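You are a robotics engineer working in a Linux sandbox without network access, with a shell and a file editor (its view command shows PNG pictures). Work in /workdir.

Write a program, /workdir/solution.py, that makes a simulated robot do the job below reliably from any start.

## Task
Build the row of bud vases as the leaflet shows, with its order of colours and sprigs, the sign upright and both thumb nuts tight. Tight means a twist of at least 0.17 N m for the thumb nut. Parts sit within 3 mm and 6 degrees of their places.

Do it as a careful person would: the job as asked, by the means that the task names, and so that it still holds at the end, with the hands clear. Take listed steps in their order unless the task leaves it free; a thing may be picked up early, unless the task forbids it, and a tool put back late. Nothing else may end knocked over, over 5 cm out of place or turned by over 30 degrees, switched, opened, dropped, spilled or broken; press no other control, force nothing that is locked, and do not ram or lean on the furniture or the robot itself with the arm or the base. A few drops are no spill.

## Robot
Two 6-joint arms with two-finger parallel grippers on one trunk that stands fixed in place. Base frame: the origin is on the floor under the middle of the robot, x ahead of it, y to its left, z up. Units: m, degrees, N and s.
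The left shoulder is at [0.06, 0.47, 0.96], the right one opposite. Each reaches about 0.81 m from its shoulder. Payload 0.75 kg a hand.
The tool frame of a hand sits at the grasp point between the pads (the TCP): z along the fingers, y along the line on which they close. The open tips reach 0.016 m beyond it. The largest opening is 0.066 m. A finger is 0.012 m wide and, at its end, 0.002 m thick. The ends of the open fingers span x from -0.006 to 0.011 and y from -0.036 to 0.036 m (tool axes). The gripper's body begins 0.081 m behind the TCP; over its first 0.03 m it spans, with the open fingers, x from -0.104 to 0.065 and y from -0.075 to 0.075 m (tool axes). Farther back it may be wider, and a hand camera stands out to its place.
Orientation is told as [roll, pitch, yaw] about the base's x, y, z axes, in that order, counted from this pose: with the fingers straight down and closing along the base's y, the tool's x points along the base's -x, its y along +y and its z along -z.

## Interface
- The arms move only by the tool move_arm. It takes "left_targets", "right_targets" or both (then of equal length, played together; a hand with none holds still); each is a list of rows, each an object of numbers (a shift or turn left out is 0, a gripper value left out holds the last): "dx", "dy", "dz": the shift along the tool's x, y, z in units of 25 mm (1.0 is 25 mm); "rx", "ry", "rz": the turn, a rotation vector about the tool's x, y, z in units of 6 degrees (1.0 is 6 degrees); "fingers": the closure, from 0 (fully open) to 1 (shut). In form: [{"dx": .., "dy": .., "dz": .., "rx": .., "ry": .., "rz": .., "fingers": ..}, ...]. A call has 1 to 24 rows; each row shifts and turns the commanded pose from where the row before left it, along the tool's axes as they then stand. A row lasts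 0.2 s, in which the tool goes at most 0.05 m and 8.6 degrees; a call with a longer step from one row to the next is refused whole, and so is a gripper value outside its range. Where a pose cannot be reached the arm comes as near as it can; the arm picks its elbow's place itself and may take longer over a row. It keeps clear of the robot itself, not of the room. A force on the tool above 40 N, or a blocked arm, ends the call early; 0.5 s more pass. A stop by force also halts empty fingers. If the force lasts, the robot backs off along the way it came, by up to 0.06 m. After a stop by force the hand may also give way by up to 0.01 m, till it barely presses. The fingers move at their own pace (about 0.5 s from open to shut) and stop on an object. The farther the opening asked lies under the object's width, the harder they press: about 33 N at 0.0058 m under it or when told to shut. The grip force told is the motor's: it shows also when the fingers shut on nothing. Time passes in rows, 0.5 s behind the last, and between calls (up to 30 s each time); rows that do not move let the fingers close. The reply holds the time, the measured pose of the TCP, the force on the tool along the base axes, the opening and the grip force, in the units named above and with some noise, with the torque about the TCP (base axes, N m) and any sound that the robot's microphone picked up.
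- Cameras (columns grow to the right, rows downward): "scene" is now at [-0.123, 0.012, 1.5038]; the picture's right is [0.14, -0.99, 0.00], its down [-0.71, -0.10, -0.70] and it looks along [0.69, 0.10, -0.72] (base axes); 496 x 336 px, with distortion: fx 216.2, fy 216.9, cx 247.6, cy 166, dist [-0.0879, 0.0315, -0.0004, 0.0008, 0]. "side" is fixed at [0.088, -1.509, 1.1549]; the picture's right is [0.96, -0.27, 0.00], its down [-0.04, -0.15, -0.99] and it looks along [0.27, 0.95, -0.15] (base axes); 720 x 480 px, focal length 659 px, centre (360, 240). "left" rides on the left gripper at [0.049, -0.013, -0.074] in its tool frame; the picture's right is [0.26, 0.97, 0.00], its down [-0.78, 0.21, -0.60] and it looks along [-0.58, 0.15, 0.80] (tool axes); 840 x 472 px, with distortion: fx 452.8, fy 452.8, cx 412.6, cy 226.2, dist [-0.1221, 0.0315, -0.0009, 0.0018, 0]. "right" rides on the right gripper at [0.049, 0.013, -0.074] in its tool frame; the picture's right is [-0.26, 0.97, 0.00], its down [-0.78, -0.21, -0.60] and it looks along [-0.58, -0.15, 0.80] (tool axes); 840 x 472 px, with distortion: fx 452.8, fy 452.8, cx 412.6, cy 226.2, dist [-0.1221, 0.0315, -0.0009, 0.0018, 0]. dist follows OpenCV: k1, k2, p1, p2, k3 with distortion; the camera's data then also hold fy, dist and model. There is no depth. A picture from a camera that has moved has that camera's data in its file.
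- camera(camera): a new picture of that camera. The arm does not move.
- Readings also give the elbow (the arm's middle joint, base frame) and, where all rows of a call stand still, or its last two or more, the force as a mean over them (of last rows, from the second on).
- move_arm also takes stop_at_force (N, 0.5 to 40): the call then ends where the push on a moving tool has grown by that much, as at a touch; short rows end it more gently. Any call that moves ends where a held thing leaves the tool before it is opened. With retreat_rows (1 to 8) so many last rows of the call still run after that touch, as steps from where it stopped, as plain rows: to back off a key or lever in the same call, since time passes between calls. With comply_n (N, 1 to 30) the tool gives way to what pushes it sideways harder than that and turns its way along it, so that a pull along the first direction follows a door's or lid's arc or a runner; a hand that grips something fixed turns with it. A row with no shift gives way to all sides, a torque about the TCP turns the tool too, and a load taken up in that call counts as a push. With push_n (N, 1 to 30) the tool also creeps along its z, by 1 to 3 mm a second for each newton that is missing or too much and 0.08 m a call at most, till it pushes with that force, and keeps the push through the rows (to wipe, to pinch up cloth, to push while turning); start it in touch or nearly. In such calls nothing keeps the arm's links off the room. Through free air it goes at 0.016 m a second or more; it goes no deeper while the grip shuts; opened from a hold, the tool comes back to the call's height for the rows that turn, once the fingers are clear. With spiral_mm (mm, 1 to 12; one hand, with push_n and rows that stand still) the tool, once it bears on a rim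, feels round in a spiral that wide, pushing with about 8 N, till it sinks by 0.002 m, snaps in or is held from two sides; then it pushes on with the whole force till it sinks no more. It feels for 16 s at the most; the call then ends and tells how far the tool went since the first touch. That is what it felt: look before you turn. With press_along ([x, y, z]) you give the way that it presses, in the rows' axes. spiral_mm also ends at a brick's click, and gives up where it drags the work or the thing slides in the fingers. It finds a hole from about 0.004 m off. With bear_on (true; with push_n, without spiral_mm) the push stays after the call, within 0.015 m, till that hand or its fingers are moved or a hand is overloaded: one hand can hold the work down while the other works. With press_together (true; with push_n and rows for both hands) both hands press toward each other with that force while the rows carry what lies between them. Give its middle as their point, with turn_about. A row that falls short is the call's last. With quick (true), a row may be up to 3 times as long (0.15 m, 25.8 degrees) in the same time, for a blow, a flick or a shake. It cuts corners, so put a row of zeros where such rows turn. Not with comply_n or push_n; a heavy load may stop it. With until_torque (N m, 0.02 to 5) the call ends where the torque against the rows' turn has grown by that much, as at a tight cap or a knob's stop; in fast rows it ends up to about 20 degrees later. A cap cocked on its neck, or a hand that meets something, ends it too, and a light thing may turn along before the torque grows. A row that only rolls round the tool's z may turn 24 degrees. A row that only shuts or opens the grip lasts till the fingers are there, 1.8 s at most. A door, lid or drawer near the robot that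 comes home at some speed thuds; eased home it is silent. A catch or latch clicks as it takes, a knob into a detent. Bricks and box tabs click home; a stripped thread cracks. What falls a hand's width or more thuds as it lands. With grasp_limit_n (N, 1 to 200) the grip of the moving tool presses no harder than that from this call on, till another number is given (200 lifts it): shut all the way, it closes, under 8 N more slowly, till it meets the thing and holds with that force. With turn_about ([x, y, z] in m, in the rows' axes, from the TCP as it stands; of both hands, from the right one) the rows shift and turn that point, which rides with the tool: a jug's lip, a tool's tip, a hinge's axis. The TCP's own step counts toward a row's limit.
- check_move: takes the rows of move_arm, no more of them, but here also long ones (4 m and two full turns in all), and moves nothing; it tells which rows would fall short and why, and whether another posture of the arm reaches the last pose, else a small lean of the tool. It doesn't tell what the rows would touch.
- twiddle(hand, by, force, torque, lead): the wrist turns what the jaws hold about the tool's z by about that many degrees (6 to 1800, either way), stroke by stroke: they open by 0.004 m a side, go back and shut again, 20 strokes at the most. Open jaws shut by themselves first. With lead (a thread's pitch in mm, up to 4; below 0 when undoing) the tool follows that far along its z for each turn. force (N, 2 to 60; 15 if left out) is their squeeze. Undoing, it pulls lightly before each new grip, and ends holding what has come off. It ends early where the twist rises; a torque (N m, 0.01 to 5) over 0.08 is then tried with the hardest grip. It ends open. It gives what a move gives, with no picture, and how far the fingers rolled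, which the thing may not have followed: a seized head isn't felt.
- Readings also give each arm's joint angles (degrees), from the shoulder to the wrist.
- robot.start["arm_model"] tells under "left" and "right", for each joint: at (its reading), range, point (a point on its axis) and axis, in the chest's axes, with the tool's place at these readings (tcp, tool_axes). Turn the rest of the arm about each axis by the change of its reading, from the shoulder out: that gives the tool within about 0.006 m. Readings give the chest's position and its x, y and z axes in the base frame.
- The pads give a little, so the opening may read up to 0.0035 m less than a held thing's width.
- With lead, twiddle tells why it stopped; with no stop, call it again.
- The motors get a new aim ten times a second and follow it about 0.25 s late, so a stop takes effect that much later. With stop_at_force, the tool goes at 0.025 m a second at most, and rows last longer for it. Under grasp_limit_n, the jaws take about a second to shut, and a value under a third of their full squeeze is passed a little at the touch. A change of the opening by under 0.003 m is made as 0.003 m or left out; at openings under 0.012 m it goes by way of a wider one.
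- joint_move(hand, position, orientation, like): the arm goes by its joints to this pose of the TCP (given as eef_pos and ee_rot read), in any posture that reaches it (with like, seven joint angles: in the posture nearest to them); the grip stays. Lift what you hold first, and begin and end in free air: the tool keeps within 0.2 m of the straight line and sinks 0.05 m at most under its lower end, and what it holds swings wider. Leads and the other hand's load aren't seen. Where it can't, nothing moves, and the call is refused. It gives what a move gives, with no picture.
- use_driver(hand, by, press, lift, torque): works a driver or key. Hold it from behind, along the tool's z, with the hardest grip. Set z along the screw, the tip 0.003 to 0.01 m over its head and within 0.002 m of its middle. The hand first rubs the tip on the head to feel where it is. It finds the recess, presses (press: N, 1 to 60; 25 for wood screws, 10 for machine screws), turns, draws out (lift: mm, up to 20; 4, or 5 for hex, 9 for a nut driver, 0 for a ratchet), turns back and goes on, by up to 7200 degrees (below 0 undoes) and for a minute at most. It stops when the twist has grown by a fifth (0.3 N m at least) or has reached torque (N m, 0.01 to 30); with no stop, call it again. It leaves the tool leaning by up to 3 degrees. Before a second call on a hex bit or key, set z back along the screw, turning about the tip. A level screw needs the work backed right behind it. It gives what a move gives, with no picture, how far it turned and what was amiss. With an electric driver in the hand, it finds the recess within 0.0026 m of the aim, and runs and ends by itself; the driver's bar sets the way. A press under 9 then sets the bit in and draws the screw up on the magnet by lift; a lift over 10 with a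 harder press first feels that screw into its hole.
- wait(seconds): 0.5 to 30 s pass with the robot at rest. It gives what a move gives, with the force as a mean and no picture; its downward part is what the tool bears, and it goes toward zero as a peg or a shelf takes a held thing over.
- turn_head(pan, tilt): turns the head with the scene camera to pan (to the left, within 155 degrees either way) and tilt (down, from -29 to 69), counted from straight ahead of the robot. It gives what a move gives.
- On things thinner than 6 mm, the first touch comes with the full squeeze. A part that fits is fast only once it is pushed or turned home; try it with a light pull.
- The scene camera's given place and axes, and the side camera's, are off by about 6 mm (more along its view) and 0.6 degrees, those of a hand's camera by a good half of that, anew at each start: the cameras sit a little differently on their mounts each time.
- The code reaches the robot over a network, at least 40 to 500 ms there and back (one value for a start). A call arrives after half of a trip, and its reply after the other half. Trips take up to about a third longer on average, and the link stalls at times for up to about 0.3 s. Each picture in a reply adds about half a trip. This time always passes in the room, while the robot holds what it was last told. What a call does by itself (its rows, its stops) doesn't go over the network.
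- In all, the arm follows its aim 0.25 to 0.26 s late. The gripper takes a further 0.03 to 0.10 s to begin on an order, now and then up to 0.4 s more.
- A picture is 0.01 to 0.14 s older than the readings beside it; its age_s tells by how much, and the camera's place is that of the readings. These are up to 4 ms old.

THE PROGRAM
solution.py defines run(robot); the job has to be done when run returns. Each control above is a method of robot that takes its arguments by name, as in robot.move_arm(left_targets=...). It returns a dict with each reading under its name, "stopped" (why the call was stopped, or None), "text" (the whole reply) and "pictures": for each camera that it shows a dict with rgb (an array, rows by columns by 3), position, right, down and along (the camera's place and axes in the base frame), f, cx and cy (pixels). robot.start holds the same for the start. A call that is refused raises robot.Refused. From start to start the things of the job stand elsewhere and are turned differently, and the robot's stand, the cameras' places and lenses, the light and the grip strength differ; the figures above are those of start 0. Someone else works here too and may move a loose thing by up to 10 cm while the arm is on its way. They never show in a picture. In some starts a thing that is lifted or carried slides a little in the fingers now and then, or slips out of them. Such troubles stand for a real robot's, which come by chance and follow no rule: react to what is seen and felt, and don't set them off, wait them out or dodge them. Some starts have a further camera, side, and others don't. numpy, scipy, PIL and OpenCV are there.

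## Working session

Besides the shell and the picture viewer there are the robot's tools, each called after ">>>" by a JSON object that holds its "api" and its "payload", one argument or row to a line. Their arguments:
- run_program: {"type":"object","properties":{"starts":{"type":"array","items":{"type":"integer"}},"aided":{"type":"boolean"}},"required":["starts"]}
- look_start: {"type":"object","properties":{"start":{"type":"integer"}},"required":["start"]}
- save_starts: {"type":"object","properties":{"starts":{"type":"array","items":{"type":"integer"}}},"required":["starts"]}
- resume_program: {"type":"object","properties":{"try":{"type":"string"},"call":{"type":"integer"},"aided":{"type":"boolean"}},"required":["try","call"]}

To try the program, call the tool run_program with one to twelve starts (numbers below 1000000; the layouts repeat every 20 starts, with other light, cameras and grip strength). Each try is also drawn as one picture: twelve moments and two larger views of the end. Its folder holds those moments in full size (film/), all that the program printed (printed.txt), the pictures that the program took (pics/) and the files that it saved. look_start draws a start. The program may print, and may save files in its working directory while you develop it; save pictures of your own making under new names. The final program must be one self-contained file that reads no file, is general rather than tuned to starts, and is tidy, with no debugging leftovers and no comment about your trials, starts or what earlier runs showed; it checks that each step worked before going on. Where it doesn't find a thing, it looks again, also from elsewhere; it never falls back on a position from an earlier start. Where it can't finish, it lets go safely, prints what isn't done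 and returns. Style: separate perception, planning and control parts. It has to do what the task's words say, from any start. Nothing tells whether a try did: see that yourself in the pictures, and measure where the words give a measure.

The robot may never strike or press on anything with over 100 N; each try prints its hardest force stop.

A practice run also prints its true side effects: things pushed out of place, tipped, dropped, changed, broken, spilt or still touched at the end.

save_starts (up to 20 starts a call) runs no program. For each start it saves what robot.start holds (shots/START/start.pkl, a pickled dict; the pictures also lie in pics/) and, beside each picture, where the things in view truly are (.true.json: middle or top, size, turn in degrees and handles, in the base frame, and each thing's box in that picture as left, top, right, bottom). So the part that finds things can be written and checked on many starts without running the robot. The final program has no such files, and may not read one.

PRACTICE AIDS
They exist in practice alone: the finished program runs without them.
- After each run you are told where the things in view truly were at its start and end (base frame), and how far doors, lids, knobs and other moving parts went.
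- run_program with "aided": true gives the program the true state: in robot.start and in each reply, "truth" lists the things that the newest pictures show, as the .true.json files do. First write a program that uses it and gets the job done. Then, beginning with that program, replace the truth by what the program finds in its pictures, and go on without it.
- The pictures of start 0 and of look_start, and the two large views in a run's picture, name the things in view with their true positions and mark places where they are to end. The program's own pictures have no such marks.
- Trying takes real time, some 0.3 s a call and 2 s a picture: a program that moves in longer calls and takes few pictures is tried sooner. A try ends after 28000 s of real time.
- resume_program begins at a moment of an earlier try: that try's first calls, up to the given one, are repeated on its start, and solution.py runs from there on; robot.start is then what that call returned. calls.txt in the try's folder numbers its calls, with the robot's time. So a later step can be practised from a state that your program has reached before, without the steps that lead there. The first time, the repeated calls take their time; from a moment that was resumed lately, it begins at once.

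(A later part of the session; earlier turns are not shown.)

```bash
cd /workdir; cat src/d_kit.py src/e_world.py
```

```text
# =====================================================================================
# The kit: sizes of its parts and of the tray it comes on, and the leaflet's order
# =====================================================================================

VASE_COLOURS = ("red", "orange", "white", "green", "blue", "purple")  # from the left
SPRIG_SEATS = {"money plant": (0, 2, 4), "flower": (1, 3, 5)}

# In millimetres. The base's x points away from its sign slot, its y to the left.
TRAY_HEIGHT, REST_HEIGHT = 6, 14
BASE_HEIGHT, ROW_X, SLOT_X = 24, 12, -31
SEAT_YS = (135, 81, 27, -27, -81, -135)
SOCKET_YS = (177, -177)
SEAT_DEPTH, SOCKET_DEPTH, SLOT_DEPTH = 9, 18, 9
POST_SHOULDER, POST_HEIGHT, VASE_HEIGHT, RAIL_HEIGHT, SIGN_HEIGHT = 82.5, 100, 94, 10, 30
VASE_FLOOR, NUT_TRAVEL = 6, 6

# How each kind of part can rest on a level top: its pitch in degrees, the height of its middle
# in millimetres, and the turns about the vertical that look different.
RESTS = {
    "base": ((0, 12, range(-45, 46, 3)),),
    "rail": ((0, 5, range(-90, 90, 3)), (0, 5 + REST_HEIGHT, range(-30, 31, 3))),
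    "post": ((0, 50, range(-45, 45, 15)), (90, 8.8, range(0, 360, 8))),
    "vase": ((0, 47, (0,)), (90, 19.9, range(0, 360, 10))),
    "sign": ((0, 15, range(-90, 90, 10)), (90, 2.5, range(-90, 90, 10))),
    "nut": ((0, 8, (0,)), (180, 8, (0,)), (90, 12, range(0, 360, 20))),
    "sprig": ((84, 11, range(0, 360, 4)),),
}

# Log ratios red/green and blue/green, and log brightness against the tray's wood.
COLOURS = {
    "pine": (0.14, -0.26, 0.0), "walnut": (0.24, -0.22, -0.62), "brass": (0.24, -0.9, -0.45),
    "red": (1.1, 0.12, -0.8), "orange": (0.69, -0.75, -0.62), "white": (0.04, -0.05, 0.0),
    "green": (-0.52, -0.74, -0.7), "blue": (-0.68, 0.62, -0.62), "purple": (0.46, 0.72, -0.66),
    "yellow": (0.12, -1.45, -0.33), "leaf": (-0.26, -0.72, -0.87), "cream": (0.09, -0.17, -0.15),
}


def tray_shape():
    shape = Shape(3).box(0, 0, 339, 859, -TRAY_HEIGHT, 0, ("top",))
    return shape.patch("pine", (-150, 145), np.linspace(-400, 400, 9), (0,))


def rack_shapes():
    """The racks on the tray, each with its place in the tray's axes."""
    rests = Shape()
    for y in (-108, 108):
        rests.box(0, y, 70, 11.8, 0, REST_HEIGHT, ("top",))
    return {"post rack": (Shape().box(0, 0, 44, 130, 0, 16, ("top", "bottom")), (-45, -305)),
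            "sprig rack": (Shape().box(0, 0, 110, 170, 0, 40), (80, -315)),
            "sign rack": (Shape().box(0, 0, 30, 98.5, 0, 8, ("top", "bottom")), (-125, 320)),
            "rail rack": (rests, (50, 0))}


def surroundings_shape():
    """Room to stay out of: the table, the leaflet leaning behind the tray, and what lies beside."""
    shape = Shape().box(0, 0, 900, 1600, -100, -TRAY_HEIGHT, ())
    for y in (-630, 630):
        shape.box(0, y, 500, 380, -100, 60, ())
    return shape.hull([(x, y, z) for x, z in ((170, 0), (400, 0), (400, 300), (250, 300))
                       for y in (-450, 450)])


def base_shape():
    shape = Shape().box(0, 0, 90, 400, 0, BASE_HEIGHT).rectangle(SLOT_X, 0, BASE_HEIGHT, 6.8, 71.6)
    for y in SEAT_YS:
        shape.circle(ROW_X, y, BASE_HEIGHT, 20.75)
    for y in SOCKET_YS:
        shape.rectangle(ROW_X, y, BASE_HEIGHT, 18.7, 18.7)
    return shape.patch("walnut", (-36, 36), np.linspace(-190, 190, 9), (BASE_HEIGHT - 2,))


def rail_shape():
    shape = Shape().box(0, 0, 38, 390, 0, RAIL_HEIGHT)
    for radius, ys in ((11, SEAT_YS), (3.9, SOCKET_YS)):
        for y in ys:
            shape.circle(0, y, RAIL_HEIGHT, radius)
    return shape.patch("walnut", (-12, 12), (-188, -108, -54, 0, 54, 108, 188), (RAIL_HEIGHT - 2,))


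def post_shape():
    shape = Shape(1).box(0, 0, 17.6, 17.6, 0, POST_SHOULDER)
    shape.profile([(2.9, POST_SHOULDER), (2.9, POST_HEIGHT - 2)])
    shape.drum(2, POST_SHOULDER, POST_HEIGHT)
    return shape.patch("walnut", (-3, 3), (-3, 3), (35, 50, 65, 77))


def vase_shape(colour):
    shape = Shape(1)
    shape.profile([(19.85, 4), (19.85, 54), (19.2, 57), (18.2, 60), (15.5, 63), (8.8, 68.5)])
    shape.profile([(8.8, 68.5), (8.65, 87)]).profile([(9.1, 89), (9.1, 92.5)])
    shape.drum(8.3, 60, VASE_HEIGHT).drum(19, 0, 4)
    shape.circle(0, 0, VASE_HEIGHT, 6.4).circle(0, 0, 1, 19.55, -Z, wall=True)
    return shape.patch(colour, (-9, 9), (-9, 9), (14, 32, 50)).patch(colour, (0,), (0,), (66, 76, 86))


def sign_shape():
    shape = Shape(1).box(0, 0, 4.9, 69.6, 0, SIGN_HEIGHT)
    return shape.patch("cream", (0,), (-31, -15, 0, 15, 31), (SIGN_HEIGHT - 2,))


def nut_shape():
    shape = Shape(0.8).profile([(12.05, 0), (12.05, 11.5), (10.4, 16)])
    shape.circle(0, 0, 0, 11.9, -Z, wall=True).circle(0, 0, 16, 10.4)
    return shape.patch("brass", (-4, 4), (-4, 4), (6, 10))


def sprig_shape(kind):
    shape = Shape(1).patch("leaf", (0,), (0,), np.linspace(45, 120, 8))
    if kind == "flower":
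        shape.profile([(2.2, 1), (2.2, 140)]).drum(19, 141, 148)
        return shape.patch("yellow", (-8, 8), (-8, 8), (145,))
    shape.profile([(2.2, 1), (2.2, 124)]).drum(8, 124, 140).drum(13, 140, 155).drum(19, 155, 172)
    return shape.patch("leaf", (-5, 5), (-5, 5), (148,))


# =====================================================================================
# World model: the poses of the robot's and the kit's parts, with one joint covariance
# =====================================================================================

class Body:
    """A rigid thing with an uncertain pose, given in the axes of the body that carries it."""

    def __init__(self, world, name, shape=None, parent=None, local=None, doubt=np.zeros(6)):
        self.world, self.name, self.shape, self.parent = world, name, shape, parent
        self.located = local is not None
        self.local = np.eye(4) if local is None else local
        self.slots = world.allocate(doubt)
        world.bodies.append(self)

    @property
    def pose(self):
        return self.local if self.parent is None else self.parent.pose @ self.local

    @property
    def kind(self):
        return self.name.split()[-1]

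    @property
    def position(self):
        return self.pose[:3, 3]

    @property
    def known(self):
        return self.located and (self.parent is None or self.parent.known)

    def at(self, x, y, z):
        """The pose of a point given in millimetres in this body's axes."""
        return self.pose @ pose(np.array([x, y, z]) * MM)

    def rides_on(self, other):
        return self is other or (self.parent is not None and self.parent.rides_on(other))

    def twists(self):
        """How this body moves with each number of the world's state."""
        result = np.zeros((6, len(self.world.covariance)))
        result[:, self.slots] = twist_map(self.pose)
        return result if self.parent is None else result + self.parent.twists()

    def state(self):
        return self.parent, self.local, self.located

    def restore(self, state):
        self.parent, self.local, self.located = state

    def correct(self, change):
        step = change[self.slots]
        self.local = self.local @ pose(step[:3], rotation(step[3:]))


class Hand(Body):
    """The true tool frame: the joint readings, corrected for zero offsets and flex under load."""

    OFFSET_DOUBT = np.array([1.5, 0.8, 0.8, 3.0, 3.0, 3.0]) * DEG
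    FLEX_DOUBT = np.array([0, 0.1, 0.1, 0.2, 0.2, 0]) * DEG
    SLOP = spread(0.25, 0.06)

    def __init__(self, world, side):
        self.side = side
        self.shoulder = SHOULDER * (1, SIDES[side], 1)
        stand = Body(world, f"{side} stand", local=pose(self.shoulder), doubt=spread(6, (0.5, 0.5, 0)))
        super().__init__(world, f"{side} hand", gripper_shape(), stand, np.eye(4), self.SLOP)
        self.error_slots = world.allocate(np.r_[self.OFFSET_DOUBT, self.FLEX_DOUBT])
        self.errors = np.zeros(12)
        self.readings, self.loads, self.opening = np.zeros(6), np.zeros(6), FULL_OPENING
        self.chain = Chain(self.readings)
        self.camera = Body(world, side, None, self, hand_camera_mount(side), spread(3, 0.3))
        self.fingers = {sign: Body(world, f"{side} finger", finger_shape(sign), self, np.eye(4))
                        for sign in (1, -1)}

    @property
    def pose(self):
        return self.parent.pose @ self.chain.tool @ self.local

    @property
    def solids(self):
        return [self, *self.fingers.values()]

    def read(self, told_pose, opening):
        self.readings = Chain.solve(shifted(told_pose, -self.shoulder))
        self.loads, self.opening = Chain(self.readings).loads(), opening
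        self._bend()
        self.world.put(self, self.parent, np.eye(4), self.SLOP)
        for sign, finger in self.fingers.items():
            self.world.put(finger, self, pose(Y * sign * opening / 2), spread((0.1, 0.25, 0.1), 0.1))

    def angles_for(self, tool):
        """The true joint angles that put the tool at a pose."""
        return Chain.solve(inverse(self.parent.pose) @ tool)

    def tool_at(self, angles):
        return self.parent.pose @ Chain(angles).tool

    def misreading(self, loads):
        return self.errors[:6] + self.errors[6:] * loads

    def twists(self):
        result = super().twists()
        joints = twist_map(self.parent.pose) @ self.chain.jacobian(np.zeros(3))
        result[:, self.error_slots] = np.c_[joints, joints * self.loads]
        return result

    def state(self):
        return super().state(), self.errors

    def restore(self, state):
        super().restore(state[0])
        self.errors = state[1]
        self._bend()

    def correct(self, change):
        super().correct(change)
        self.errors = self.errors + change[self.error_slots]
        self._bend()

    def _bend(self):
        self.chain = Chain(self.readings + self.misreading(self.loads))


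class World:
    def __init__(self):
        self.bodies, self.covariance = [], np.zeros((0, 0))
        self.hands = {side: Hand(self, side) for side in SIDES}
        self.head = Body(self, "head", local=np.eye(4))
        self.scene_camera = Body(self, "scene", None, self.head, np.eye(4), spread((7, 7, 18), 0.5))
        self.tray = Body(self, "tray", tray_shape())
        self.racks = {name: Body(self, name, shape, self.tray, level_pose(x * MM, y * MM, 0),
                                 spread((0.3, 0.3, 0.1), (0, 0, 0.1)))
                      for name, (shape, (x, y)) in rack_shapes().items()}
        self.surroundings = Body(self, "surroundings", surroundings_shape(), self.tray, np.eye(4))
        self.base = Body(self, "base", base_shape())
        self.rail = Body(self, "rail", rail_shape())
        self.sign = Body(self, "sign", sign_shape())
        self.posts = [Body(self, "post", post_shape()) for _ in SOCKET_YS]
        self.nuts = [Body(self, "nut", nut_shape()) for _ in SOCKET_YS]
        self.vases = [Body(self, f"{colour} vase", vase_shape(colour)) for colour in VASE_COLOURS]
        self.sprigs = [Body(self, f"{kind} sprig", sprig_shape(kind))
                       for kind, seats in SPRIG_SEATS.items() for _ in seats]
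        self.parts = [self.base, self.rail, self.sign, *self.posts, *self.nuts, *self.vases,
                      *self.sprigs]

    def things(self):
        """All located bodies other than the robot's."""
        return [body for body in (self.tray, *self.racks.values(), *self.parts) if body.known]

    def riders(self, carrier):
        """A body and all that it carries."""
        return [body for body in self.things() if body.rides_on(carrier)]

    def lost(self):
        return [part for part in self.parts if not part.located]

    def other(self, hand):
        return next(other for other in self.hands.values() if other is not hand)

    def held_by(self, hand):
        return next((part for part in self.parts if part.located and part.parent is hand), None)

    def top_under(self, places, part):
        """The height at which a part would rest at each place, all in the tray's axes."""
        heights = np.full(len(places), -TRAY_HEIGHT * MM)
        for body in (self.tray, self.base, self.racks["post rack"], self.racks["sprig rack"]):
            if body.known and body.shape.size > 1.1 * part.shape.size:
                local = carry(inverse(body.pose) @ self.tray.pose, places)
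                corner = body.shape.corners.max(0)
                heights[(np.abs(local[:, :2]) < corner[:2]).all(1)] = corner[2]
        return heights

    def allocate(self, doubt):
        first = len(self.covariance)
        self.covariance = np.pad(self.covariance, (0, len(doubt)))
        self.covariance[first:, first:] = np.diag(doubt ** 2)
        return slice(first, first + len(doubt))

    def put(self, body, parent, local, doubt, about=None):
        """Gives a body a new carrier and pose, and forgets what was known of the old one."""
        body.parent, body.local, body.located = parent, local, True
        self.covariance[body.slots] = self.covariance[:, body.slots] = 0
        self.unsettle(body, doubt, about)

    def unsettle(self, body, doubt, about=None):
        """Adds doubt to a body's pose, given in its own axes or in those of the frame about."""
        spans = twist_map(np.eye(4) if about is None else inverse(body.pose) @ about) * doubt
        self.covariance[body.slots, body.slots] += spans @ spans.T

    def doubt(self, body, reference, point):
        """Standard deviations of a point of a body, and of its turn, against a reference body."""
        twists = twist_map(pose(-point)) @ (body.twists() - reference.twists())
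        return np.sqrt(np.maximum(np.diag(twists @ self.covariance @ twists.T), 0))

    def own_doubt(self, body):
        """How far a body's points may lie from where its carrier is thought to have them."""
        variances = np.diag(self.covariance)[body.slots]
        return float(np.sqrt(variances[:3].max() + variances[3:].max() * body.shape.size ** 2))

    def state(self):
        return [body.state() for body in self.bodies], self.covariance.copy()

    def restore(self, state, change=None):
        self.covariance = state[1].copy()
        for body, saved in zip(self.bodies, state[0]):
            body.restore(saved)
            if change is not None:
                body.correct(change)
```

```bash
cd /workdir; cat src/i_plan.py
```

```text
# =====================================================================================
# Planning: viewpoints, grips and routes
# =====================================================================================

PAD = np.array([0.003, 0, 0.010])  # where the fingers bear, in the tool's axes
APPROACH = 0.05                    # the straight way of the fingers to a part
HOVER = 0.016                      # how far above a seat a part arrives
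ANY_TURN = tuple(range(0, 360, 15))
FINE_TURNS = tuple(range(0, 360, 4))
QUARTER_TURNS = (0, 90, 180, 270)


@dataclass
class Handling:
    """How a kind of part is gripped, in millimetres, newtons and degrees, in its own axes."""
    width: float
    opening: float
    force: float
    play: float                # how far it may slide down and still be held well
    spots: tuple
    headings: tuple
    tilts: tuple               # the best one first
    turns: tuple               # those about its upright axis that leave it as good as before
    feet: tuple = ((0, 0, 0),)
    pad: tuple = (3, 0, 10)    # where the spot lies in the tool's axes
    shut: float = 0            # the opening asked for, which spares a thin part the full squeeze


HANDLING = {
    "post": Handling(18, 36, 30, 11, ((0, 0, 66),), QUARTER_TURNS, (15, 0, 30, 45, 60), QUARTER_TURNS),
    "vase": Handling(17.6, 34, 20, 8, ((0, 0, 82),), ANY_TURN, (25, 15, 35, 45, 55, 65), ANY_TURN),
    "sign": Handling(5, 12, 20, 6, ((0, 0, 27),), (90, 270), (8, 0, 15, 22, 30), (0, 180),
                     feet=((0, 33, 0), (0, -33, 0))),
    "rail": Handling(38, 54, 35, 4, tuple((0, y, 8) for y in (0, 54, -54, 70, -70, 86, -86)), (90, 270),
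                     (20, 10, 30, 35, 40, 45, 50), (0, 180), feet=((0, 177, 0), (0, -177, 0))),
    "nut": Handling(24, 36, 30, 4, ((0, 0, 9.5),), ANY_TURN, (0,), ANY_TURN, pad=(1, 0, 10)),
    "sprig": Handling(4, 14, 8, 25, ((0, 0, 108), (0, 0, 114)), FINE_TURNS, (60, 52, 45, 68, 76),
                      FINE_TURNS, shut=1.8),
}


@dataclass
class Grip:
    hand: Hand
    tool: np.ndarray   # in the part's axes
    turn: np.ndarray   # of the part against the axes of its goal


class Seat:
    """Where a part belongs, given in mm: it enters depth above that, and is pressed with force."""

    def __init__(self, carrier, place, depth, force, slack=2.2, lean=0.0):
        self.carrier, self.depth, self.force, self.slack = carrier, depth * MM, force, slack * MM
        self.local = pose(np.array(place) * MM, rotation(Y * lean * DEG))

    @classmethod
    def of(cls, part, rise):
        """The place where a part is now."""
        seat = cls(part.parent, (0, 0, 0), (rise - HOVER) / MM, 2 * (rise > HOVER))
        seat.local = part.local
        return seat

    @property
    def pose(self):
        return self.carrier.pose @ self.local

    def misses(self, part):
        """How far the part's feet lie above their places, and how far beside them."""
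        feet = np.array(HANDLING[part.kind].feet) * MM
        offsets = carry(inverse(self.pose) @ part.pose, feet)[:, None] - feet
        return offsets[..., 2].max(), np.linalg.norm(offsets[..., :2], axis=2).min(1).max()

    def holds(self, part):
        if not part.known:
            return False
        height, aside = self.misses(part)
        own = inverse(self.carrier.pose) @ part.pose
        turns = yaw_of(self.local) + np.array(HANDLING[part.kind].turns) * DEG
        askew = np.abs(wrap(yaw_of(own) - turns)).min()
        lean = 20 * DEG if part.kind == "sprig" else 6 * DEG
        return max(abs(height), aside) < self.slack + 0.8 * MM and max(askew, tilt_of(own)) < lean


def seats_by_leaflet(world):
    base, seats = world.base, {}
    post_foot, vase_foot = BASE_HEIGHT - SOCKET_DEPTH, BASE_HEIGHT - SEAT_DEPTH
    for post, nut, y in zip(world.posts, world.nuts, SOCKET_YS):
        seats[post] = Seat(base, (ROW_X, y, post_foot), SOCKET_DEPTH, 8)
        seats[nut] = Seat(post, (0, 0, POST_SHOULDER + RAIL_HEIGHT), NUT_TRAVEL, 0)
    for vase, y in zip(world.vases, SEAT_YS):
        seats[vase] = Seat(base, (ROW_X, y, vase_foot), SEAT_DEPTH, 4)
    for sprig, k in zip(world.sprigs, itertools.chain(*SPRIG_SEATS.values())):
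        seats[sprig] = Seat(world.vases[k], (0, 0, VASE_FLOOR), VASE_HEIGHT - VASE_FLOOR, 0, slack=16)
    # The sign goes in leaning forward, which keeps the knuckles off the vases behind it.
    seats[world.sign] = Seat(base, (SLOT_X, 0, BASE_HEIGHT - SLOT_DEPTH), SLOT_DEPTH, 5, lean=-4)
    shoulders = post_foot + POST_SHOULDER
    seats[world.rail] = Seat(base, (ROW_X, 0, shoulders), vase_foot + VASE_HEIGHT - shoulders, 5)
    return seats


def hand_axes(heading, tilt):
    """Fingers down, then swung forward by tilt, with forward lying along heading."""
    return rotation(Z * heading) @ rotation(-Y * tilt) @ FINGERS_DOWN


def backed(tool, distance):
    return tool @ pose(-Z * distance)


def gripper_points(opening):
    """Points over the gripper's outside, in the tool's axes."""
    points = []
    for sign in (1, -1):
        sections = finger_sections(sign) * MM + Y * sign * opening / 2
        sections = np.concatenate([sections, (sections + np.roll(sections, 1, axis=1)) / 2], axis=1)
        points += [*np.linspace(sections[0], sections[1], 9), *np.linspace(*sections[2:], 3)]
    for low, high in GRIPPER_BLOCKS:
        block = lattice(*(np.linspace(a, b, (b - a) // 22 + 2) for a, b in zip(low, high)))
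        points.append(block[((block == low) | (block == high)).any(1)] * MM)
    return np.vstack(points)


class Planner:
    LEAST_ELBOW = 32 * DEG
    WRIST_REACH = 0.598

    def __init__(self, world):
        self.world = world

    def strain(self, hand, tool):
        """Zero for an easy posture, growing toward the arm's limits, infinite beyond them."""
        _, _, elbow, forearm, pitch, roll = np.abs(hand.angles_for(tool))
        if (elbow < self.LEAST_ELBOW or not 14 * DEG < pitch < 118 * DEG
                or forearm > 115 * DEG or roll > 150 * DEG):
            return np.inf
        return (max(0, 3 - elbow / (20 * DEG)) ** 2 + max(0, 2.3 - pitch / (15 * DEG)) ** 2
                + 0.15 * forearm ** 2 + 0.15 * roll ** 2)

    def obstacles(self, *ignored):
        """A part that is lost counts where it was last."""
        world = self.world
        return [body for body in (world.surroundings, world.tray, *world.racks.values(), *world.parts)
                if (body.located or body.parent) and not any(map(body.rides_on, ignored))]

    @staticmethod
    def clearance(tools, points, obstacles, enough):
        """The least gap, up to enough, between points that ride on the tool and the obstacles."""
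        points = np.vstack([carry(tool, points) for tool in tools])
        for body in obstacles:
            local, corners = carry(inverse(body.pose), points), body.shape.corners
            near = ((local > corners.min(0) - enough) & (local < corners.max(0) + enough)).all(1)
            if near.any():
                enough = min(enough, body.shape.gaps(local[near]).min())
            if enough < -2 * MM:
                break
        return enough

    def room(self, hand, tools, enough):
        """The clearance of a hand, with what it holds, from the things and the other hand."""
        held, points = self.world.held_by(hand), gripper_points(hand.opening)
        if held:
            points = np.vstack([points, carry(held.local, held.shape.surface())])
        obstacles = self.obstacles(hand) + self.world.other(hand).solids
        return self.clearance(tools, points, obstacles, enough)

    def viewpoint(self, hand, target, distance, swing=0, tilt=20):
        """A reachable, clear pose that shows target beside the fingers, as near as can be to the
        one asked for; swing, from the arm's own line, and tilt are in degrees."""
        outward = target - hand.shoulder
        line = np.arctan2(outward[1], outward[0])
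        sight = unit((-0.45, 0.12 * SIDES[hand.side], 0.9))
        changes = lattice(np.arange(0, 0.3, 0.02), around(60, 15), around(45, 15))
        for farther, swung, tilted in changes[np.argsort(np.abs(changes) @ (500, 1, 1))]:
            axes = hand_axes(line + (swing + swung) * DEG, (tilt + tilted) * DEG)
            tool = pose(target - axes @ (hand.camera.local[:3, 3] + (distance + farther) * sight), axes)
            if self.strain(hand, tool) < 3 and self.room(hand, [tool], 0.03) > 0.025:
                return tool
        return None

    def grip(self, part, start, seat, rise):
        """The best way for one hand to lift a part at start by rise and lower it into a seat."""
        handling, best, least = HANDLING[part.kind], None, np.inf
        points, others = gripper_points(handling.opening * MM), self.obstacles(part)

        def cheapest(hand, tools, lift):
            strains = [max(self.strain(hand, shifted(tool, Z * up)) for up in (0, lift))
                       + 0.3 * self.strain(hand, backed(tool, APPROACH)) for tool in tools]
            choice, cost = None, np.inf
            for k in np.argsort(strains):
                if strains[k] >= min(cost, least):
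                    break
                way = [backed(tools[k], APPROACH * share) for share in (0, 0.2, 0.5, 1)]
                way += [shifted(way[-1], Z * up) for up in (0.015, 0.04)]
                way += [shifted(tools[k], Z * lift * share) for share in (0.2, 0.5, 1)]
                gap = self.clearance(way, points, others, 0.012)
                total = strains[k] + 3 * (1 - gap / 0.012) ** 2 if gap > MM else np.inf
                if total < cost:
                    choice, cost = k, total
            return choice, cost

        turns = [level_pose(0, 0, 0, turn * DEG) for turn in handling.turns]
        free = handling.headings == handling.turns
        groups = [handling.headings] if free else [[heading] for heading in handling.headings]
        for hand, spot, tilt, headings in itertools.product(
                self.world.hands.values(), handling.spots, handling.tilts, groups):
            tools = [pose(np.array(spot) * MM, hand_axes(heading * DEG, tilt * DEG))
                     @ pose(-np.array(handling.pad) * MM) for heading in headings]
            taken, taking = cheapest(hand, [start @ tool for tool in tools], rise)
            if taken is None:
                continue
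            turned, placing = cheapest(hand, [seat.pose @ turn @ tools[taken] for turn in turns],
                                       seat.depth + HOVER)
            off = length(np.subtract(spot, handling.spots[0])) / 35
            cost = taking + placing + ((tilt - handling.tilts[0]) / 30) ** 2 + off + off ** 2
            if cost < least:
                best, least = Grip(hand, tools[taken], turns[turned]), cost
        return best

    def stopover(self, part, seat, rise):
        """A free spot on the table where a part can be stood and taken up again another way."""
        tray, others = self.world.tray, self.obstacles(part)[2:]
        for x, y in itertools.product((-205, -235), (-20, 20, -60, 60, -110, 110, -170, 170)):
            spot = Seat(tray, (x, y, -TRAY_HEIGHT), 0, 0, slack=8)
            if (self.clearance([spot.pose], part.shape.surface(), others, 0.03) > 0.025
                    and self.grip(part, spot.pose, seat, HOVER)):
                if grip := self.grip(part, part.pose, spot, rise):
                    return spot, grip
        return None, None

    def rise(self, part):
        """How far a part has to be lifted to come free of a rack or seat."""
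        points, others = part.shape.surface(), self.obstacles(part)
        caught = [up + 4 * MM for up in np.arange(0, 0.1, 4 * MM)
                  if self.clearance([shifted(part.pose, Z * up)], points, others, MM) < -2 * MM]
        return HOVER + max(caught, default=0)

    def straight(self, hand, start, goal, step):
        """Joint angles along a straight line, at most step apart, drawn in where it is too far."""
        gap, path = difference(goal, start), []
        count = int(max(length(gap[:3]), length(gap[3:]) * 0.3) / step) + 1
        for k in range(count):
            tool = blend(start, goal, (k + 1) / count)
            wrist = backed(tool, Chain.LINKS[4:, 2].sum())[:3, 3] - hand.parent.position
            excess = length(wrist[:2]) - np.sqrt(max(self.WRIST_REACH ** 2 - wrist[2] ** 2, 0.01))
            path.append(hand.angles_for(shifted(tool, -unit(wrist * (1, 1, 0)) * max(excess, 0))))
        return path

    def route(self, hand, goal, margin):
        """Joint angles up, across and down to a tool pose, as low as the things between allow."""
        start, best = hand.pose, (0, None)
        for height in [0, *(max(start[2, 3], goal[2, 3]) + np.arange(0, 0.22, 0.015))]:
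            first, last = (shifted(end, Z * max(0, height - end[2, 3])) for end in (start, goal))
            up = self.straight(hand, start, first, 0.015)
            down = self.straight(hand, last, last, 1) + self.straight(hand, last, goal, 0.015)
            count = int(np.abs((down[0] - up[-1]) * (0.7, 0.7, 0.5, 0.3, 0.3, 0.3)).max() / 0.02) + 3
            across = np.linspace(up[-1], down[0], count)[1:-1]
            gap = self.room(hand, [hand.tool_at(angles) for angles in across], margin)
            if gap > best[0] + MM:
                best = gap, [*up, *across, down[0], *down]
            if gap >= margin:
                break
        return best[1]
```

```bash
cd /workdir; cat src/f_picture.py src/g_view.py src/h_eyes.py
```

```text
# =====================================================================================
# Perception: pictures
# =====================================================================================

class Picture:
    """One camera picture with its lens and its colour gradients."""

    DIRECTIONS = 8
    USUAL_PINE_TONE = np.array([5.13, 4.99, 4.73])

    def __init__(self, data):
        self.rgb = np.ascontiguousarray(data["rgb"])
        self.height, self.width = self.rgb.shape[:2]
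        self.focal = np.array([data["f"], data.get("fy", data["f"])], float)
        self.centre = np.array([data["cx"], data["cy"]], float)
        self.distortion = np.array(data.get("dist", np.zeros(5)), float)
        axes = np.array([data["right"], data["down"], data["along"]], float).T
        self.told_pose = pose(data["position"], Rotation.from_matrix(axes).as_matrix())
        self.smooth = cv2.GaussianBlur(self.rgb.astype(np.float32), (0, 0), 0.8)
        self.slope_x = cv2.Sobel(self.smooth, cv2.CV_32F, 1, 0, scale=1 / 8)
        self.slope_y = cv2.Sobel(self.smooth, cv2.CV_32F, 0, 1, scale=1 / 8)
        grain = np.median(np.linalg.norm(self.slope_x[::3, ::3], axis=2))
        self.faintest = max(1.0, 2.2 * float(grain))
        self.free = np.zeros((self.height, self.width), np.uint8)
        self.free[3:-3, 3:-3] = 1
        self.tones = np.log(self.smooth + 12)
        self.pine_tone = self.USUAL_PINE_TONE
        self._nearness = {}

    def project(self, points):
        """Pixels of points in the camera's axes; what is out of sight lands far outside."""
        depth = np.maximum(points[..., 2], 1e-4)
        x, y = np.clip(points[..., 0] / depth, -3, 3), np.clip(points[..., 1] / depth, -3, 3)
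        k1, k2, p1, p2, k3 = self.distortion
        r2 = np.minimum(x * x + y * y, 2.6)
        gain = 1 + r2 * (k1 + r2 * (k2 + r2 * k3))
        bent = np.stack([x * gain + 2 * p1 * x * y + p2 * (r2 + 2 * x * x),
                         y * gain + 2 * p2 * x * y + p1 * (r2 + 2 * y * y)], -1)
        return bent * self.focal + self.centre

    def rays(self, pixels):
        flat = (np.asarray(pixels, float).reshape(-1, 1, 2) - self.centre) / self.focal
        straight = cv2.undistortPoints(flat, np.eye(3), self.distortion).reshape(-1, 2)
        return unit(np.c_[straight, np.ones(len(straight))])

    def cells(self, pixels):
        """Row and column indices of pixels, held within the picture's rim."""
        return (np.clip(np.rint(pixels[..., 1]), 0, self.height - 1).astype(int),
                np.clip(np.rint(pixels[..., 0]), 0, self.width - 1).astype(int))

    def shows(self, pixels):
        return self.free[self.cells(pixels)] > 0

    def likeness(self, pixels, colour):
        """From 0 to 1: how well the pixels show a colour, with the tray's wood as the standard."""
        tones = self.tones[self.cells(pixels)] - self.pine_tone
        tint, brightness = np.array(COLOURS[colour][:2]), COLOURS[colour][2]
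        miss = tones[..., ::2] - tones[..., 1:2] + COLOURS["pine"][:2] - tint
        paler = miss @ unit(tint) / (0.06 + 0.35 * length(tint))
        other_hue = miss @ (unit(tint)[::-1] * (1, -1)) / (0.06 + 0.12 * length(tint))
        lighter = (tones.mean(-1) - brightness) / 0.35
        return np.exp(-0.25 * (paler ** 2 + other_hue ** 2 + lighter ** 2))

    def edges_across(self, pixels, normals, reach, keep=4):
        """Offsets along the normals, and clearness from 0 to 1, of the edges near the pixels."""
        steps = np.arange(-reach - 1, reach + 2)
        grid = (pixels[:, None] + steps[None, :, None] * normals[:, None]).astype(np.float32)
        sideways = (1.5 * normals[:, None, ::-1] * (1, -1)).astype(np.float32)
        slope_x, slope_y = (sum(cv2.remap(slope, grid + k * sideways, None, cv2.INTER_LINEAR)
                                for k in (-1, 0, 1)) / 3 for slope in (self.slope_x, self.slope_y))
        nx, ny = normals[:, 0, None, None], normals[:, 1, None, None]
        across = np.linalg.norm(slope_x * nx + slope_y * ny, axis=2)
        along = np.linalg.norm(slope_y * nx - slope_x * ny, axis=2)[:, 1:-1]
        before, here, after = across[:, :-2], across[:, 1:-1], across[:, 2:]
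        peak = (here > before) & (here >= after) & self.shows(grid[:, 1:-1])
        peak &= (here > self.faintest) & (along < 0.4 * here + 0.3 * self.faintest)
        clearness = np.where(peak, here / (here + 4 * self.faintest), 0)
        offsets = steps[1:-1] + 0.5 * (before - after) / np.minimum(before - 2 * here + after, -1e-6)
        best = np.argsort(-clearness, axis=1)[:, :keep]
        return (np.take_along_axis(np.where(peak, offsets, 0), best, 1),
                np.take_along_axis(clearness, best, 1))

    def nearness(self, pixels, normals, slack):
        """From 0 to 1: how near each pixel lies to an edge that runs the right way."""
        if slack not in self._nearness:
            self._nearness[slack] = np.exp(-0.5 * (self._edge_distances() / slack) ** 2)
        return self._nearness[slack][(self._direction(normals[..., 0], normals[..., 1]),
                                      *self.cells(pixels))]

    def _direction(self, x, y):
        return np.rint(np.arctan2(y, x) * self.DIRECTIONS / np.pi).astype(int) % self.DIRECTIONS

    def _edge_distances(self):
        channel = (self.slope_x ** 2 + self.slope_y ** 2).argmax(2)[..., None]
        x, y = (np.take_along_axis(s, channel, 2)[..., 0] for s in (self.slope_x, self.slope_y))
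        edges = cv2.Canny((x * 16).astype(np.int16), (y * 16).astype(np.int16),
                          14 * self.faintest, 28 * self.faintest, L2gradient=True)
        edges = (edges > 0) & (self.free > 0)
        angle = np.arctan2(y, x)
        layers = []
        for k in range(self.DIRECTIONS):
            alike = np.abs(wrap(angle - k * np.pi / self.DIRECTIONS, np.pi)) < 20 * DEG
            layers.append(cv2.distanceTransform((~(edges & alike)).astype(np.uint8), cv2.DIST_L2, 3))
        return np.minimum(layers, 100)


# =====================================================================================
# Perception: fitting the world model to a picture, and searching a picture for a part
# =====================================================================================

@dataclass
class EdgeSamples:
    points: np.ndarray
    pixels: np.ndarray
    normals: np.ndarray
    owners: np.ndarray
    edges: np.ndarray


@dataclass
class Evidence:
    """How much of a body's outline is in sight, and how well the picture agrees with it."""
    samples: int = 0
    edges: float = 0.0
    colour: float = 0.0

    @property
    def confirms(self):
        return self.samples >= 12 and self.edges > 0.6 - 0.6 * min(self.colour, 0.33)

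    @property
    def convinces(self):
        return self.confirms and self.samples >= 25 and self.colour > 0.3

    @property
    def refutes(self):
        return self.samples >= 40 and self.edges < 0.25 and self.colour < 0.3


class View:
    """A picture together with the camera's place in the world model, while that stands still."""

    def __init__(self, world, camera, picture):
        self.world, self.camera, self.picture = world, camera, picture
        self.evidence = {}

    def pixels(self, points):
        return self.picture.project(carry(inverse(self.camera.pose), points))

    def hidden(self, points, bodies, margin):
        eye, hidden = self.camera.position, np.zeros(len(points), bool)
        for body in bodies:
            into = inverse(body.pose)
            hidden |= body.shape.hides(carry(into, eye), carry(into, points), margin)
        return hidden

    def mask(self, bodies, margin=1.2 * MM, cell=4):
        """Takes what these bodies cover out of the picture's free area."""
        picture = self.picture
        rows, columns = np.arange(0, picture.height, cell), np.arange(0, picture.width, cell)
        far = carry(self.camera.pose, picture.rays(lattice(rows, columns)[:, ::-1] + cell / 2))
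        covered = self.hidden(far, bodies, margin).reshape(len(rows), len(columns))
        picture.free[covered.repeat(cell, 0).repeat(cell, 1)[:picture.height, :picture.width]] = 0

    def balance_colours(self):
        tray = self.world.tray
        points = carry(tray.pose, lattice(around(0.16, 0.01), around(0.42, 0.01), (0,)))
        points = points[self.picture.shows(self.pixels(points))]
        points = points[~self.hidden(points, self.world.things()[1:], 6 * MM)]
        if len(points) >= 20:
            self.picture.pine_tone = np.median(
                self.picture.tones[self.picture.cells(self.pixels(points))], axis=0)

    def fit_all(self):
        """Fits the well-known bodies together, which fixes the camera, then each of the others."""
        world, before = self.world, self.world.state()
        things = world.things()
        camera_doubt = length(world.doubt(self.camera, world.tray, self.camera.at(0, 0, 200)[:3, 3])[:3])
        vague = [body for body in things[1:] if world.own_doubt(body) > max(2 * MM, camera_doubt)]
        self.fit([body for body in things if not any(map(body.rides_on, vague))])
        if camera_doubt > 3 * MM and self.agreement() < 0.6:
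            world.restore(before)
            self.evidence = {body: Evidence() for body in things}
            return
        self.balance_colours()
        for body in vague:
            self.fit([other for other in things
                      if other is body or (other.rides_on(body) and other not in vague)])
        for body, evidence in self.evidence.items():
            evidence.colour = self._colour_of(body)

    def agreement(self, bodies=None, enough=200):
        """The share of the edges in sight that the picture bears out; low where there are few."""
        seen = [self.evidence.get(body, Evidence()) for body in bodies or self.world.things()]
        return sum(e.samples * e.edges for e in seen) / max(sum(e.samples for e in seen), enough)

    def fit(self, bodies, sweep=True):
        """Corrects the world model by the edges of those of the bodies that the picture bears out."""
        prior = self.world.state()
        starts = self._starts(bodies) if sweep else [np.zeros(len(prior[1]))]
        tries = [self._refine(bodies, prior, start, (7, 7, 3, 1)[len(starts) == 1:]) for start in starts]
        change, covariance, evidence = max(tries, key=lambda outcome: sum(
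            found.samples * (found.edges - 0.2) for found in outcome[2].values()))
        borne_out = [body for body in bodies
                     if evidence[body].samples >= 12 and evidence[body].edges > 0.35]
        if any(evidence[body].samples for body in bodies if body not in borne_out):
            change, covariance, _ = self._refine(borne_out, prior, change, (1,))
        self.world.restore((prior[0], covariance), change)
        for body in bodies:
            evidence[body].colour = self._colour_of(body)
        self.evidence.update(evidence)

    def refit(self, body, doubts, about=None, gain=0.04):
        """Lets a body shift by each of the doubts in turn, where its edges then agree better by gain."""
        before, riders = self.world.state(), self.world.riders(body)
        best = self.agreement(riders, 1), before, dict(self.evidence)
        for doubt in doubts:
            self.world.restore(before)
            self.world.unsettle(body, doubt, about)
            self.fit(riders)
            agreement = self.agreement(riders, 1)
            if agreement > best[0] + gain and (self.evidence[body].confirms or self.agreement(riders) > 0.6):
                best = agreement, self.world.state(), dict(self.evidence)
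        self.world.restore(best[1])
        self.evidence = best[2]
        return self.evidence[body].confirms

    def search(self, body, parent, attitudes, places, doubt, candidates=4):
        """Looks for a body at every attitude and place, given in the axes of its carrier."""
        before, best = self.world.state(), None
        frame = np.eye(4) if parent is None else parent.pose
        for found in self._likely_poses(body, frame, attitudes, places, candidates):
            about = pose(carry(found, body.shape.middle), frame[:3, :3])
            self.world.put(body, parent, inverse(frame) @ found, doubt, about)
            self.fit(self.world.riders(body), sweep=False)
            evidence = self.evidence[body]
            merit = evidence.edges + 0.5 * evidence.colour
            if evidence.convinces and (best is None or merit > best[0]):
                best = merit, self.world.state(), dict(self.evidence)
            self.world.restore(before)
        if best is None:
            self.evidence[body] = Evidence()
            return False
        self.world.restore(best[1])
        self.evidence = best[2]
        return True

    def _colour_of(self, body):
        others = [other for other in self.world.things() if not other.rides_on(body)]
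        values = []
        for colour, points in body.shape.patches:
            points = carry(body.pose, points)
            points = points[self.picture.shows(self.pixels(points))]
            if len(points):
                points = points[~self.hidden(points, others, -MM)]
                values.extend(self.picture.likeness(self.pixels(points), colour))
        return float(np.mean(values)) if len(values) >= 2 else 0.5

    def _edge_pixels(self, points, tangents):
        """Pixels and normals of edge points, and the pixels that a metre of edge takes up."""
        pixels = self.pixels(points)
        steps = (self.pixels(points + tangents * 1e-4) - pixels) * 1e4
        return pixels, unit(steps[..., ::-1] * (1, -1)), np.linalg.norm(steps, axis=-1)

    def _sample(self, bodies, gap):
        """Points on the bodies' visible edges, about gap pixels apart."""
        eye, rows = self.camera.position, [np.zeros((0, 9))]
        for owner, body in enumerate(bodies):
            frame = body.pose
            points, tangents, edges, spacing = body.shape.outline(carry(inverse(frame), eye))
            points = carry(frame, points)
            pixels, normals, scale = self._edge_pixels(points, tangents @ frame[:3, :3].T)
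            marks = np.floor(np.cumsum(np.minimum(scale * spacing / gap, 1)))
            keep = (np.diff(marks, prepend=-1) > 0) & self.picture.shows(pixels)
            rows.append(np.c_[points, pixels, normals, edges * 0 + owner, edges + 100 * owner][keep])
        rows = np.vstack(rows)
        if len(rows):
            rows = rows[~self.hidden(rows[:, :3], {*self.world.things(), *bodies}, -0.6 * MM)]
        return EdgeSamples(rows[:, :3], rows[:, 3:5], rows[:, 5:7], *rows[:, 7:].T.astype(int))

    def _rates(self, bodies, samples):
        """Pixels that each sample moves across its edge: for each state number, and for a metre."""
        slopes = np.stack([((self.pixels(samples.points + axis * 1e-5) - samples.pixels)
                            * samples.normals).sum(1) * 1e5 for axis in (X, Y, Z)], axis=1)
        by_twist = np.c_[slopes, np.cross(samples.points, slopes)]
        rates, camera = np.zeros((len(slopes), len(self.world.covariance))), self.camera.twists()
        for owner in np.unique(samples.owners):
            own = samples.owners == owner
            rates[own] = by_twist[own] @ (bodies[owner].twists() - camera)
        return rates, np.linalg.norm(slopes, axis=1)

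    def _starts(self, bodies, count=5):
        """Promising changes of state, from a sweep along the three most doubtful ways."""
        covariance, samples = self.world.covariance, self._sample(bodies, 10)
        unchanged = np.zeros(len(covariance))
        if len(samples.points) < 5:
            return [unchanged]
        rates = self._rates(bodies, samples)[0]
        values, vectors = np.linalg.eigh(rates @ covariance @ rates.T)
        values, vectors = np.maximum(values[-3:], 1e-12), vectors[:, -3:]
        sizes = np.sqrt(values / len(rates))
        if sizes[-1] < 3:
            return [unchanged]
        ways = covariance @ rates.T @ vectors / np.sqrt(values)
        twists = np.array([(body.twists() - self.camera.twists()) @ ways for body in bodies])
        twists = twists[samples.owners].transpose(2, 0, 1)
        shifts = twists[..., :3] + np.cross(twists[..., 3:], samples.points)
        steps = np.maximum(3 / sizes, 0.2)
        grid = lattice(*(around(3, step) for step in steps))
        scores = []
        for part in np.array_split(grid, len(grid) // 500 + 1):
            pixels = self.pixels(samples.points + np.tensordot(part, shifts, 1))
            nearness = self.picture.nearness(pixels, samples.normals, 3 if sizes[-1] < 15 else 5)
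            scores.extend(np.where(self.picture.shows(pixels), nearness, 0.2).mean(1))
        scores, starts = np.array(scores) - 0.004 * (grid ** 2).sum(1), []
        while len(starts) < count and scores.max() > 0:
            best = grid[scores.argmax()]
            starts.append(ways @ best)
            scores[np.linalg.norm((grid - best) / steps, axis=1) < 2.1] = 0
        return starts or [unchanged]

    def _refine(self, bodies, prior, change, widths):
        """An iterated Kalman update; each round matches edges within fewer pixels."""
        covariance = prior[1]
        for width in widths:
            self.world.restore(prior, change)
            samples = self._sample(bodies, 4)
            if len(samples.points) < 8:
                return 0 * change, covariance, {body: Evidence() for body in bodies}
            rates, scale = self._rates(bodies, samples)
            used = np.flatnonzero(np.abs(rates).max(0) * np.sqrt(np.abs(np.diag(covariance))) > 1e-6)
            rates, own = rates[:, used], covariance[np.ix_(used, used)]
            blur = np.hypot(0.7, 0.3 * MM * scale)
            slack = np.minimum(width, 1.5 * np.sqrt(np.abs((rates @ own * rates).sum(1))))
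            reach = int(2.5 * np.hypot(blur, slack).max()) + 1
            offsets, clearness = self.picture.edges_across(samples.pixels, samples.normals, reach)
            offsets += (rates @ change[used])[:, None]
            shared = 1 + 0.18 * np.bincount(samples.edges)[samples.edges]  # one edge, one error
            for share in (1, 0.8, 0.6, 0.45):
                sigma = np.hypot(blur, share * slack)
                misses = (offsets - (rates @ change[used])[:, None]) / sigma[:, None]
                matches = clearness * np.exp(-0.5 * misses ** 2)
                matches /= matches.sum(1, keepdims=True) + 0.1
                weighted = rates.T / (sigma ** 2 * shared)
                information = weighted * matches.sum(1) @ rates
                gain = np.linalg.solve(np.eye(len(used)) + own @ information, covariance[used]).T
                change = gain @ (weighted @ (matches * offsets).sum(1))
        covariance = covariance - gain @ information @ covariance[used]
        counts = np.bincount(samples.owners, minlength=len(bodies))
        totals = np.bincount(samples.owners, matches.sum(1), len(bodies))
        evidence = {body: Evidence(int(count), float(total / max(count, 1)))
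                    for body, count, total in zip(bodies, counts, totals)}
        return change, (covariance + covariance.T) / 2, evidence

    def _likely_poses(self, body, frame, attitudes, places, count):
        """Poses ranked first by colour, then by edges, that do not cut into another body."""
        picture, places = self.picture, places @ frame[:3, :3].T
        attitudes = [frame @ attitude for attitude in attitudes]
        colour = np.zeros((len(attitudes), len(places)))
        for k, attitude in enumerate(attitudes):
            values = []
            for name, points in body.shape.patches:
                pixels = self.pixels(places[:, None] + carry(attitude, points))
                values.append(np.where(picture.shows(pixels), picture.likeness(pixels, name), 0.25))
            colour[k] = np.hstack(values).mean(1)
        scores, tiles = np.zeros_like(colour), np.rint(places / 0.05) @ (1, 100, 0)
        for k, attitude in enumerate(attitudes):
            alike = colour[k] > max(0.3, 0.6 * colour.max())
            alike[alike] = self._vacant(body, attitude, places[alike])
            for tile in np.unique(tiles[alike]):
                chosen = alike & (tiles == tile)
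                eye = carry(inverse(attitude), self.camera.position - places[chosen].mean(0))
                points, tangents = body.shape.outline(eye)[:2]
                stride = len(points) // 80 + 1
                pixels, normals, _ = self._edge_pixels(
                    places[chosen, None] + carry(attitude, points[::stride]),
                    tangents[::stride] @ attitude[:3, :3].T)
                nearness = np.where(picture.shows(pixels), picture.nearness(pixels, normals, 3), 0.3)
                scores[k, chosen] = nearness.mean(1) + 0.5 * colour[k, chosen]
        poses = []
        while len(poses) < count and scores.max() > 0:
            k, place = np.unravel_index(scores.argmax(), scores.shape)
            poses.append(shifted(attitudes[k], places[place]))
            scores[max(k - 1, 0):k + 2, np.linalg.norm(places - places[place], axis=1) < 8 * MM] = 0
        return poses

    def _vacant(self, body, attitude, places):
        probes = carry(attitude, np.vstack([points for _, points in body.shape.patches]))
        points = (places[:, None] + probes).reshape(-1, 3)
        inside = np.zeros(len(points), bool)
        for other in self.world.things():
            if not other.rides_on(body):
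                inside |= other.shape.gaps(carry(inverse(other.pose), points)) < -MM
        return inside.reshape(-1, len(probes)).mean(1) < 0.2


# =====================================================================================
# Perception: looking at the scene
# =====================================================================================

def rocking(part, millimetres):
    """The spread of a standing part that may have shifted, and leaned over, by so much."""
    return spread((millimetres, millimetres, 0.1), millimetres * MM / part.shape.size / DEG)


class Eyes:
    def __init__(self, link, world):
        self.link, self.world = link, world

    def look(self, hand, at_fingers=False):
        view = View(self.world, hand.camera, self.link.picture(hand.side))
        if at_fingers:
            view.fit(list(hand.fingers.values()))
        view.mask(hand.fingers.values())
        view.mask(self.world.other(hand).solids, 3 * MM)
        view.fit_all()
        return view

    def track(self, hand):
        """A look that also follows the tray or the base, if it has been nudged."""
        view = self.look(hand)
        for carrier in (self.world.tray, self.world.base):
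            riders = self.world.riders(carrier)
            if sum(view.evidence[body].samples for body in riders) > 150 and view.agreement(riders) < 0.5:
                view.refit(carrier, (sliding(3, 0.7), sliding(12, 2)), gain=0.2)
                log("TRACK", carrier.name, d6(difference(carrier.local, np.eye(4))), view.agreement(riders))
        return view

    def find_tray(self):
        world = self.world
        view = View(world, world.scene_camera, self.link.picture("scene"))
        attitudes = [level_pose(0, 0, 0, yaw) for yaw in around(12 * DEG, 3 * DEG)]
        places = lattice(np.arange(0.35, 0.75, 0.012), around(0.2, 0.012), np.arange(0.69, 0.82, 0.03))
        if view.search(world.tray, None, attitudes, places, spread(100, (0, 0, 5))):
            view.balance_colours()
        return view

    def expect_in_racks(self):
        world, racks = self.world, self.world.racks
        for post, y in zip(world.posts, (40, -40)):
            world.put(post, racks["post rack"], pose(Y * y * MM), spread((0.7, 0.7, 0.1), (1, 1, 2)))
        world.put(world.sign, racks["sign rack"], np.eye(4), spread((0.5, 0.7, 0.1), (0.2, 1.5, 0.7)))
        world.put(world.rail, racks["rail rack"], pose(Z * REST_HEIGHT * MM), sliding(1.5, 0.5))
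        rack = racks["sprig rack"]
        for sprig, (x, y) in zip(world.sprigs, lattice((35, -35), (-60, 0, 60))):
            world.put(sprig, rack, level_pose(x * MM, y * MM, 0),
                      spread((0.8, 0.8, 0.1), (2.5, 2.5, 0)), rack.at(x, y, 25))

    def find(self, view, part, upright=False):
        """Searches a picture for a part that rests on the tray or the table."""
        world, attitudes = self.world, []
        for pitch, height, turns in RESTS[part.kind]:
            if pitch == 0 or not upright:
                resting = pose(Z * height * MM, rotation(Y * pitch * DEG)) @ pose(-part.shape.middle)
                attitudes += [level_pose(0, 0, 0, turn * DEG) @ resting for turn in turns]
        step = 0.008 if part.kind in ("base", "rail") else 0.003
        places = lattice(np.arange(-0.3, 0.2, step), around(0.55 - part.shape.size, step), (0,))
        pixels = view.pixels(carry(world.tray.pose, places + Z * part.shape.middle / 2))
        places = places[view.picture.shows(pixels)]
        if upright:
            doubt = sliding(2 * step / MM, 4)
        else:
            doubt, places[:, 2] = spread(2 * step / MM, 5), world.top_under(places, part)
        return view.search(part, world.tray, attitudes, places, doubt, 4 if upright else 10)
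```

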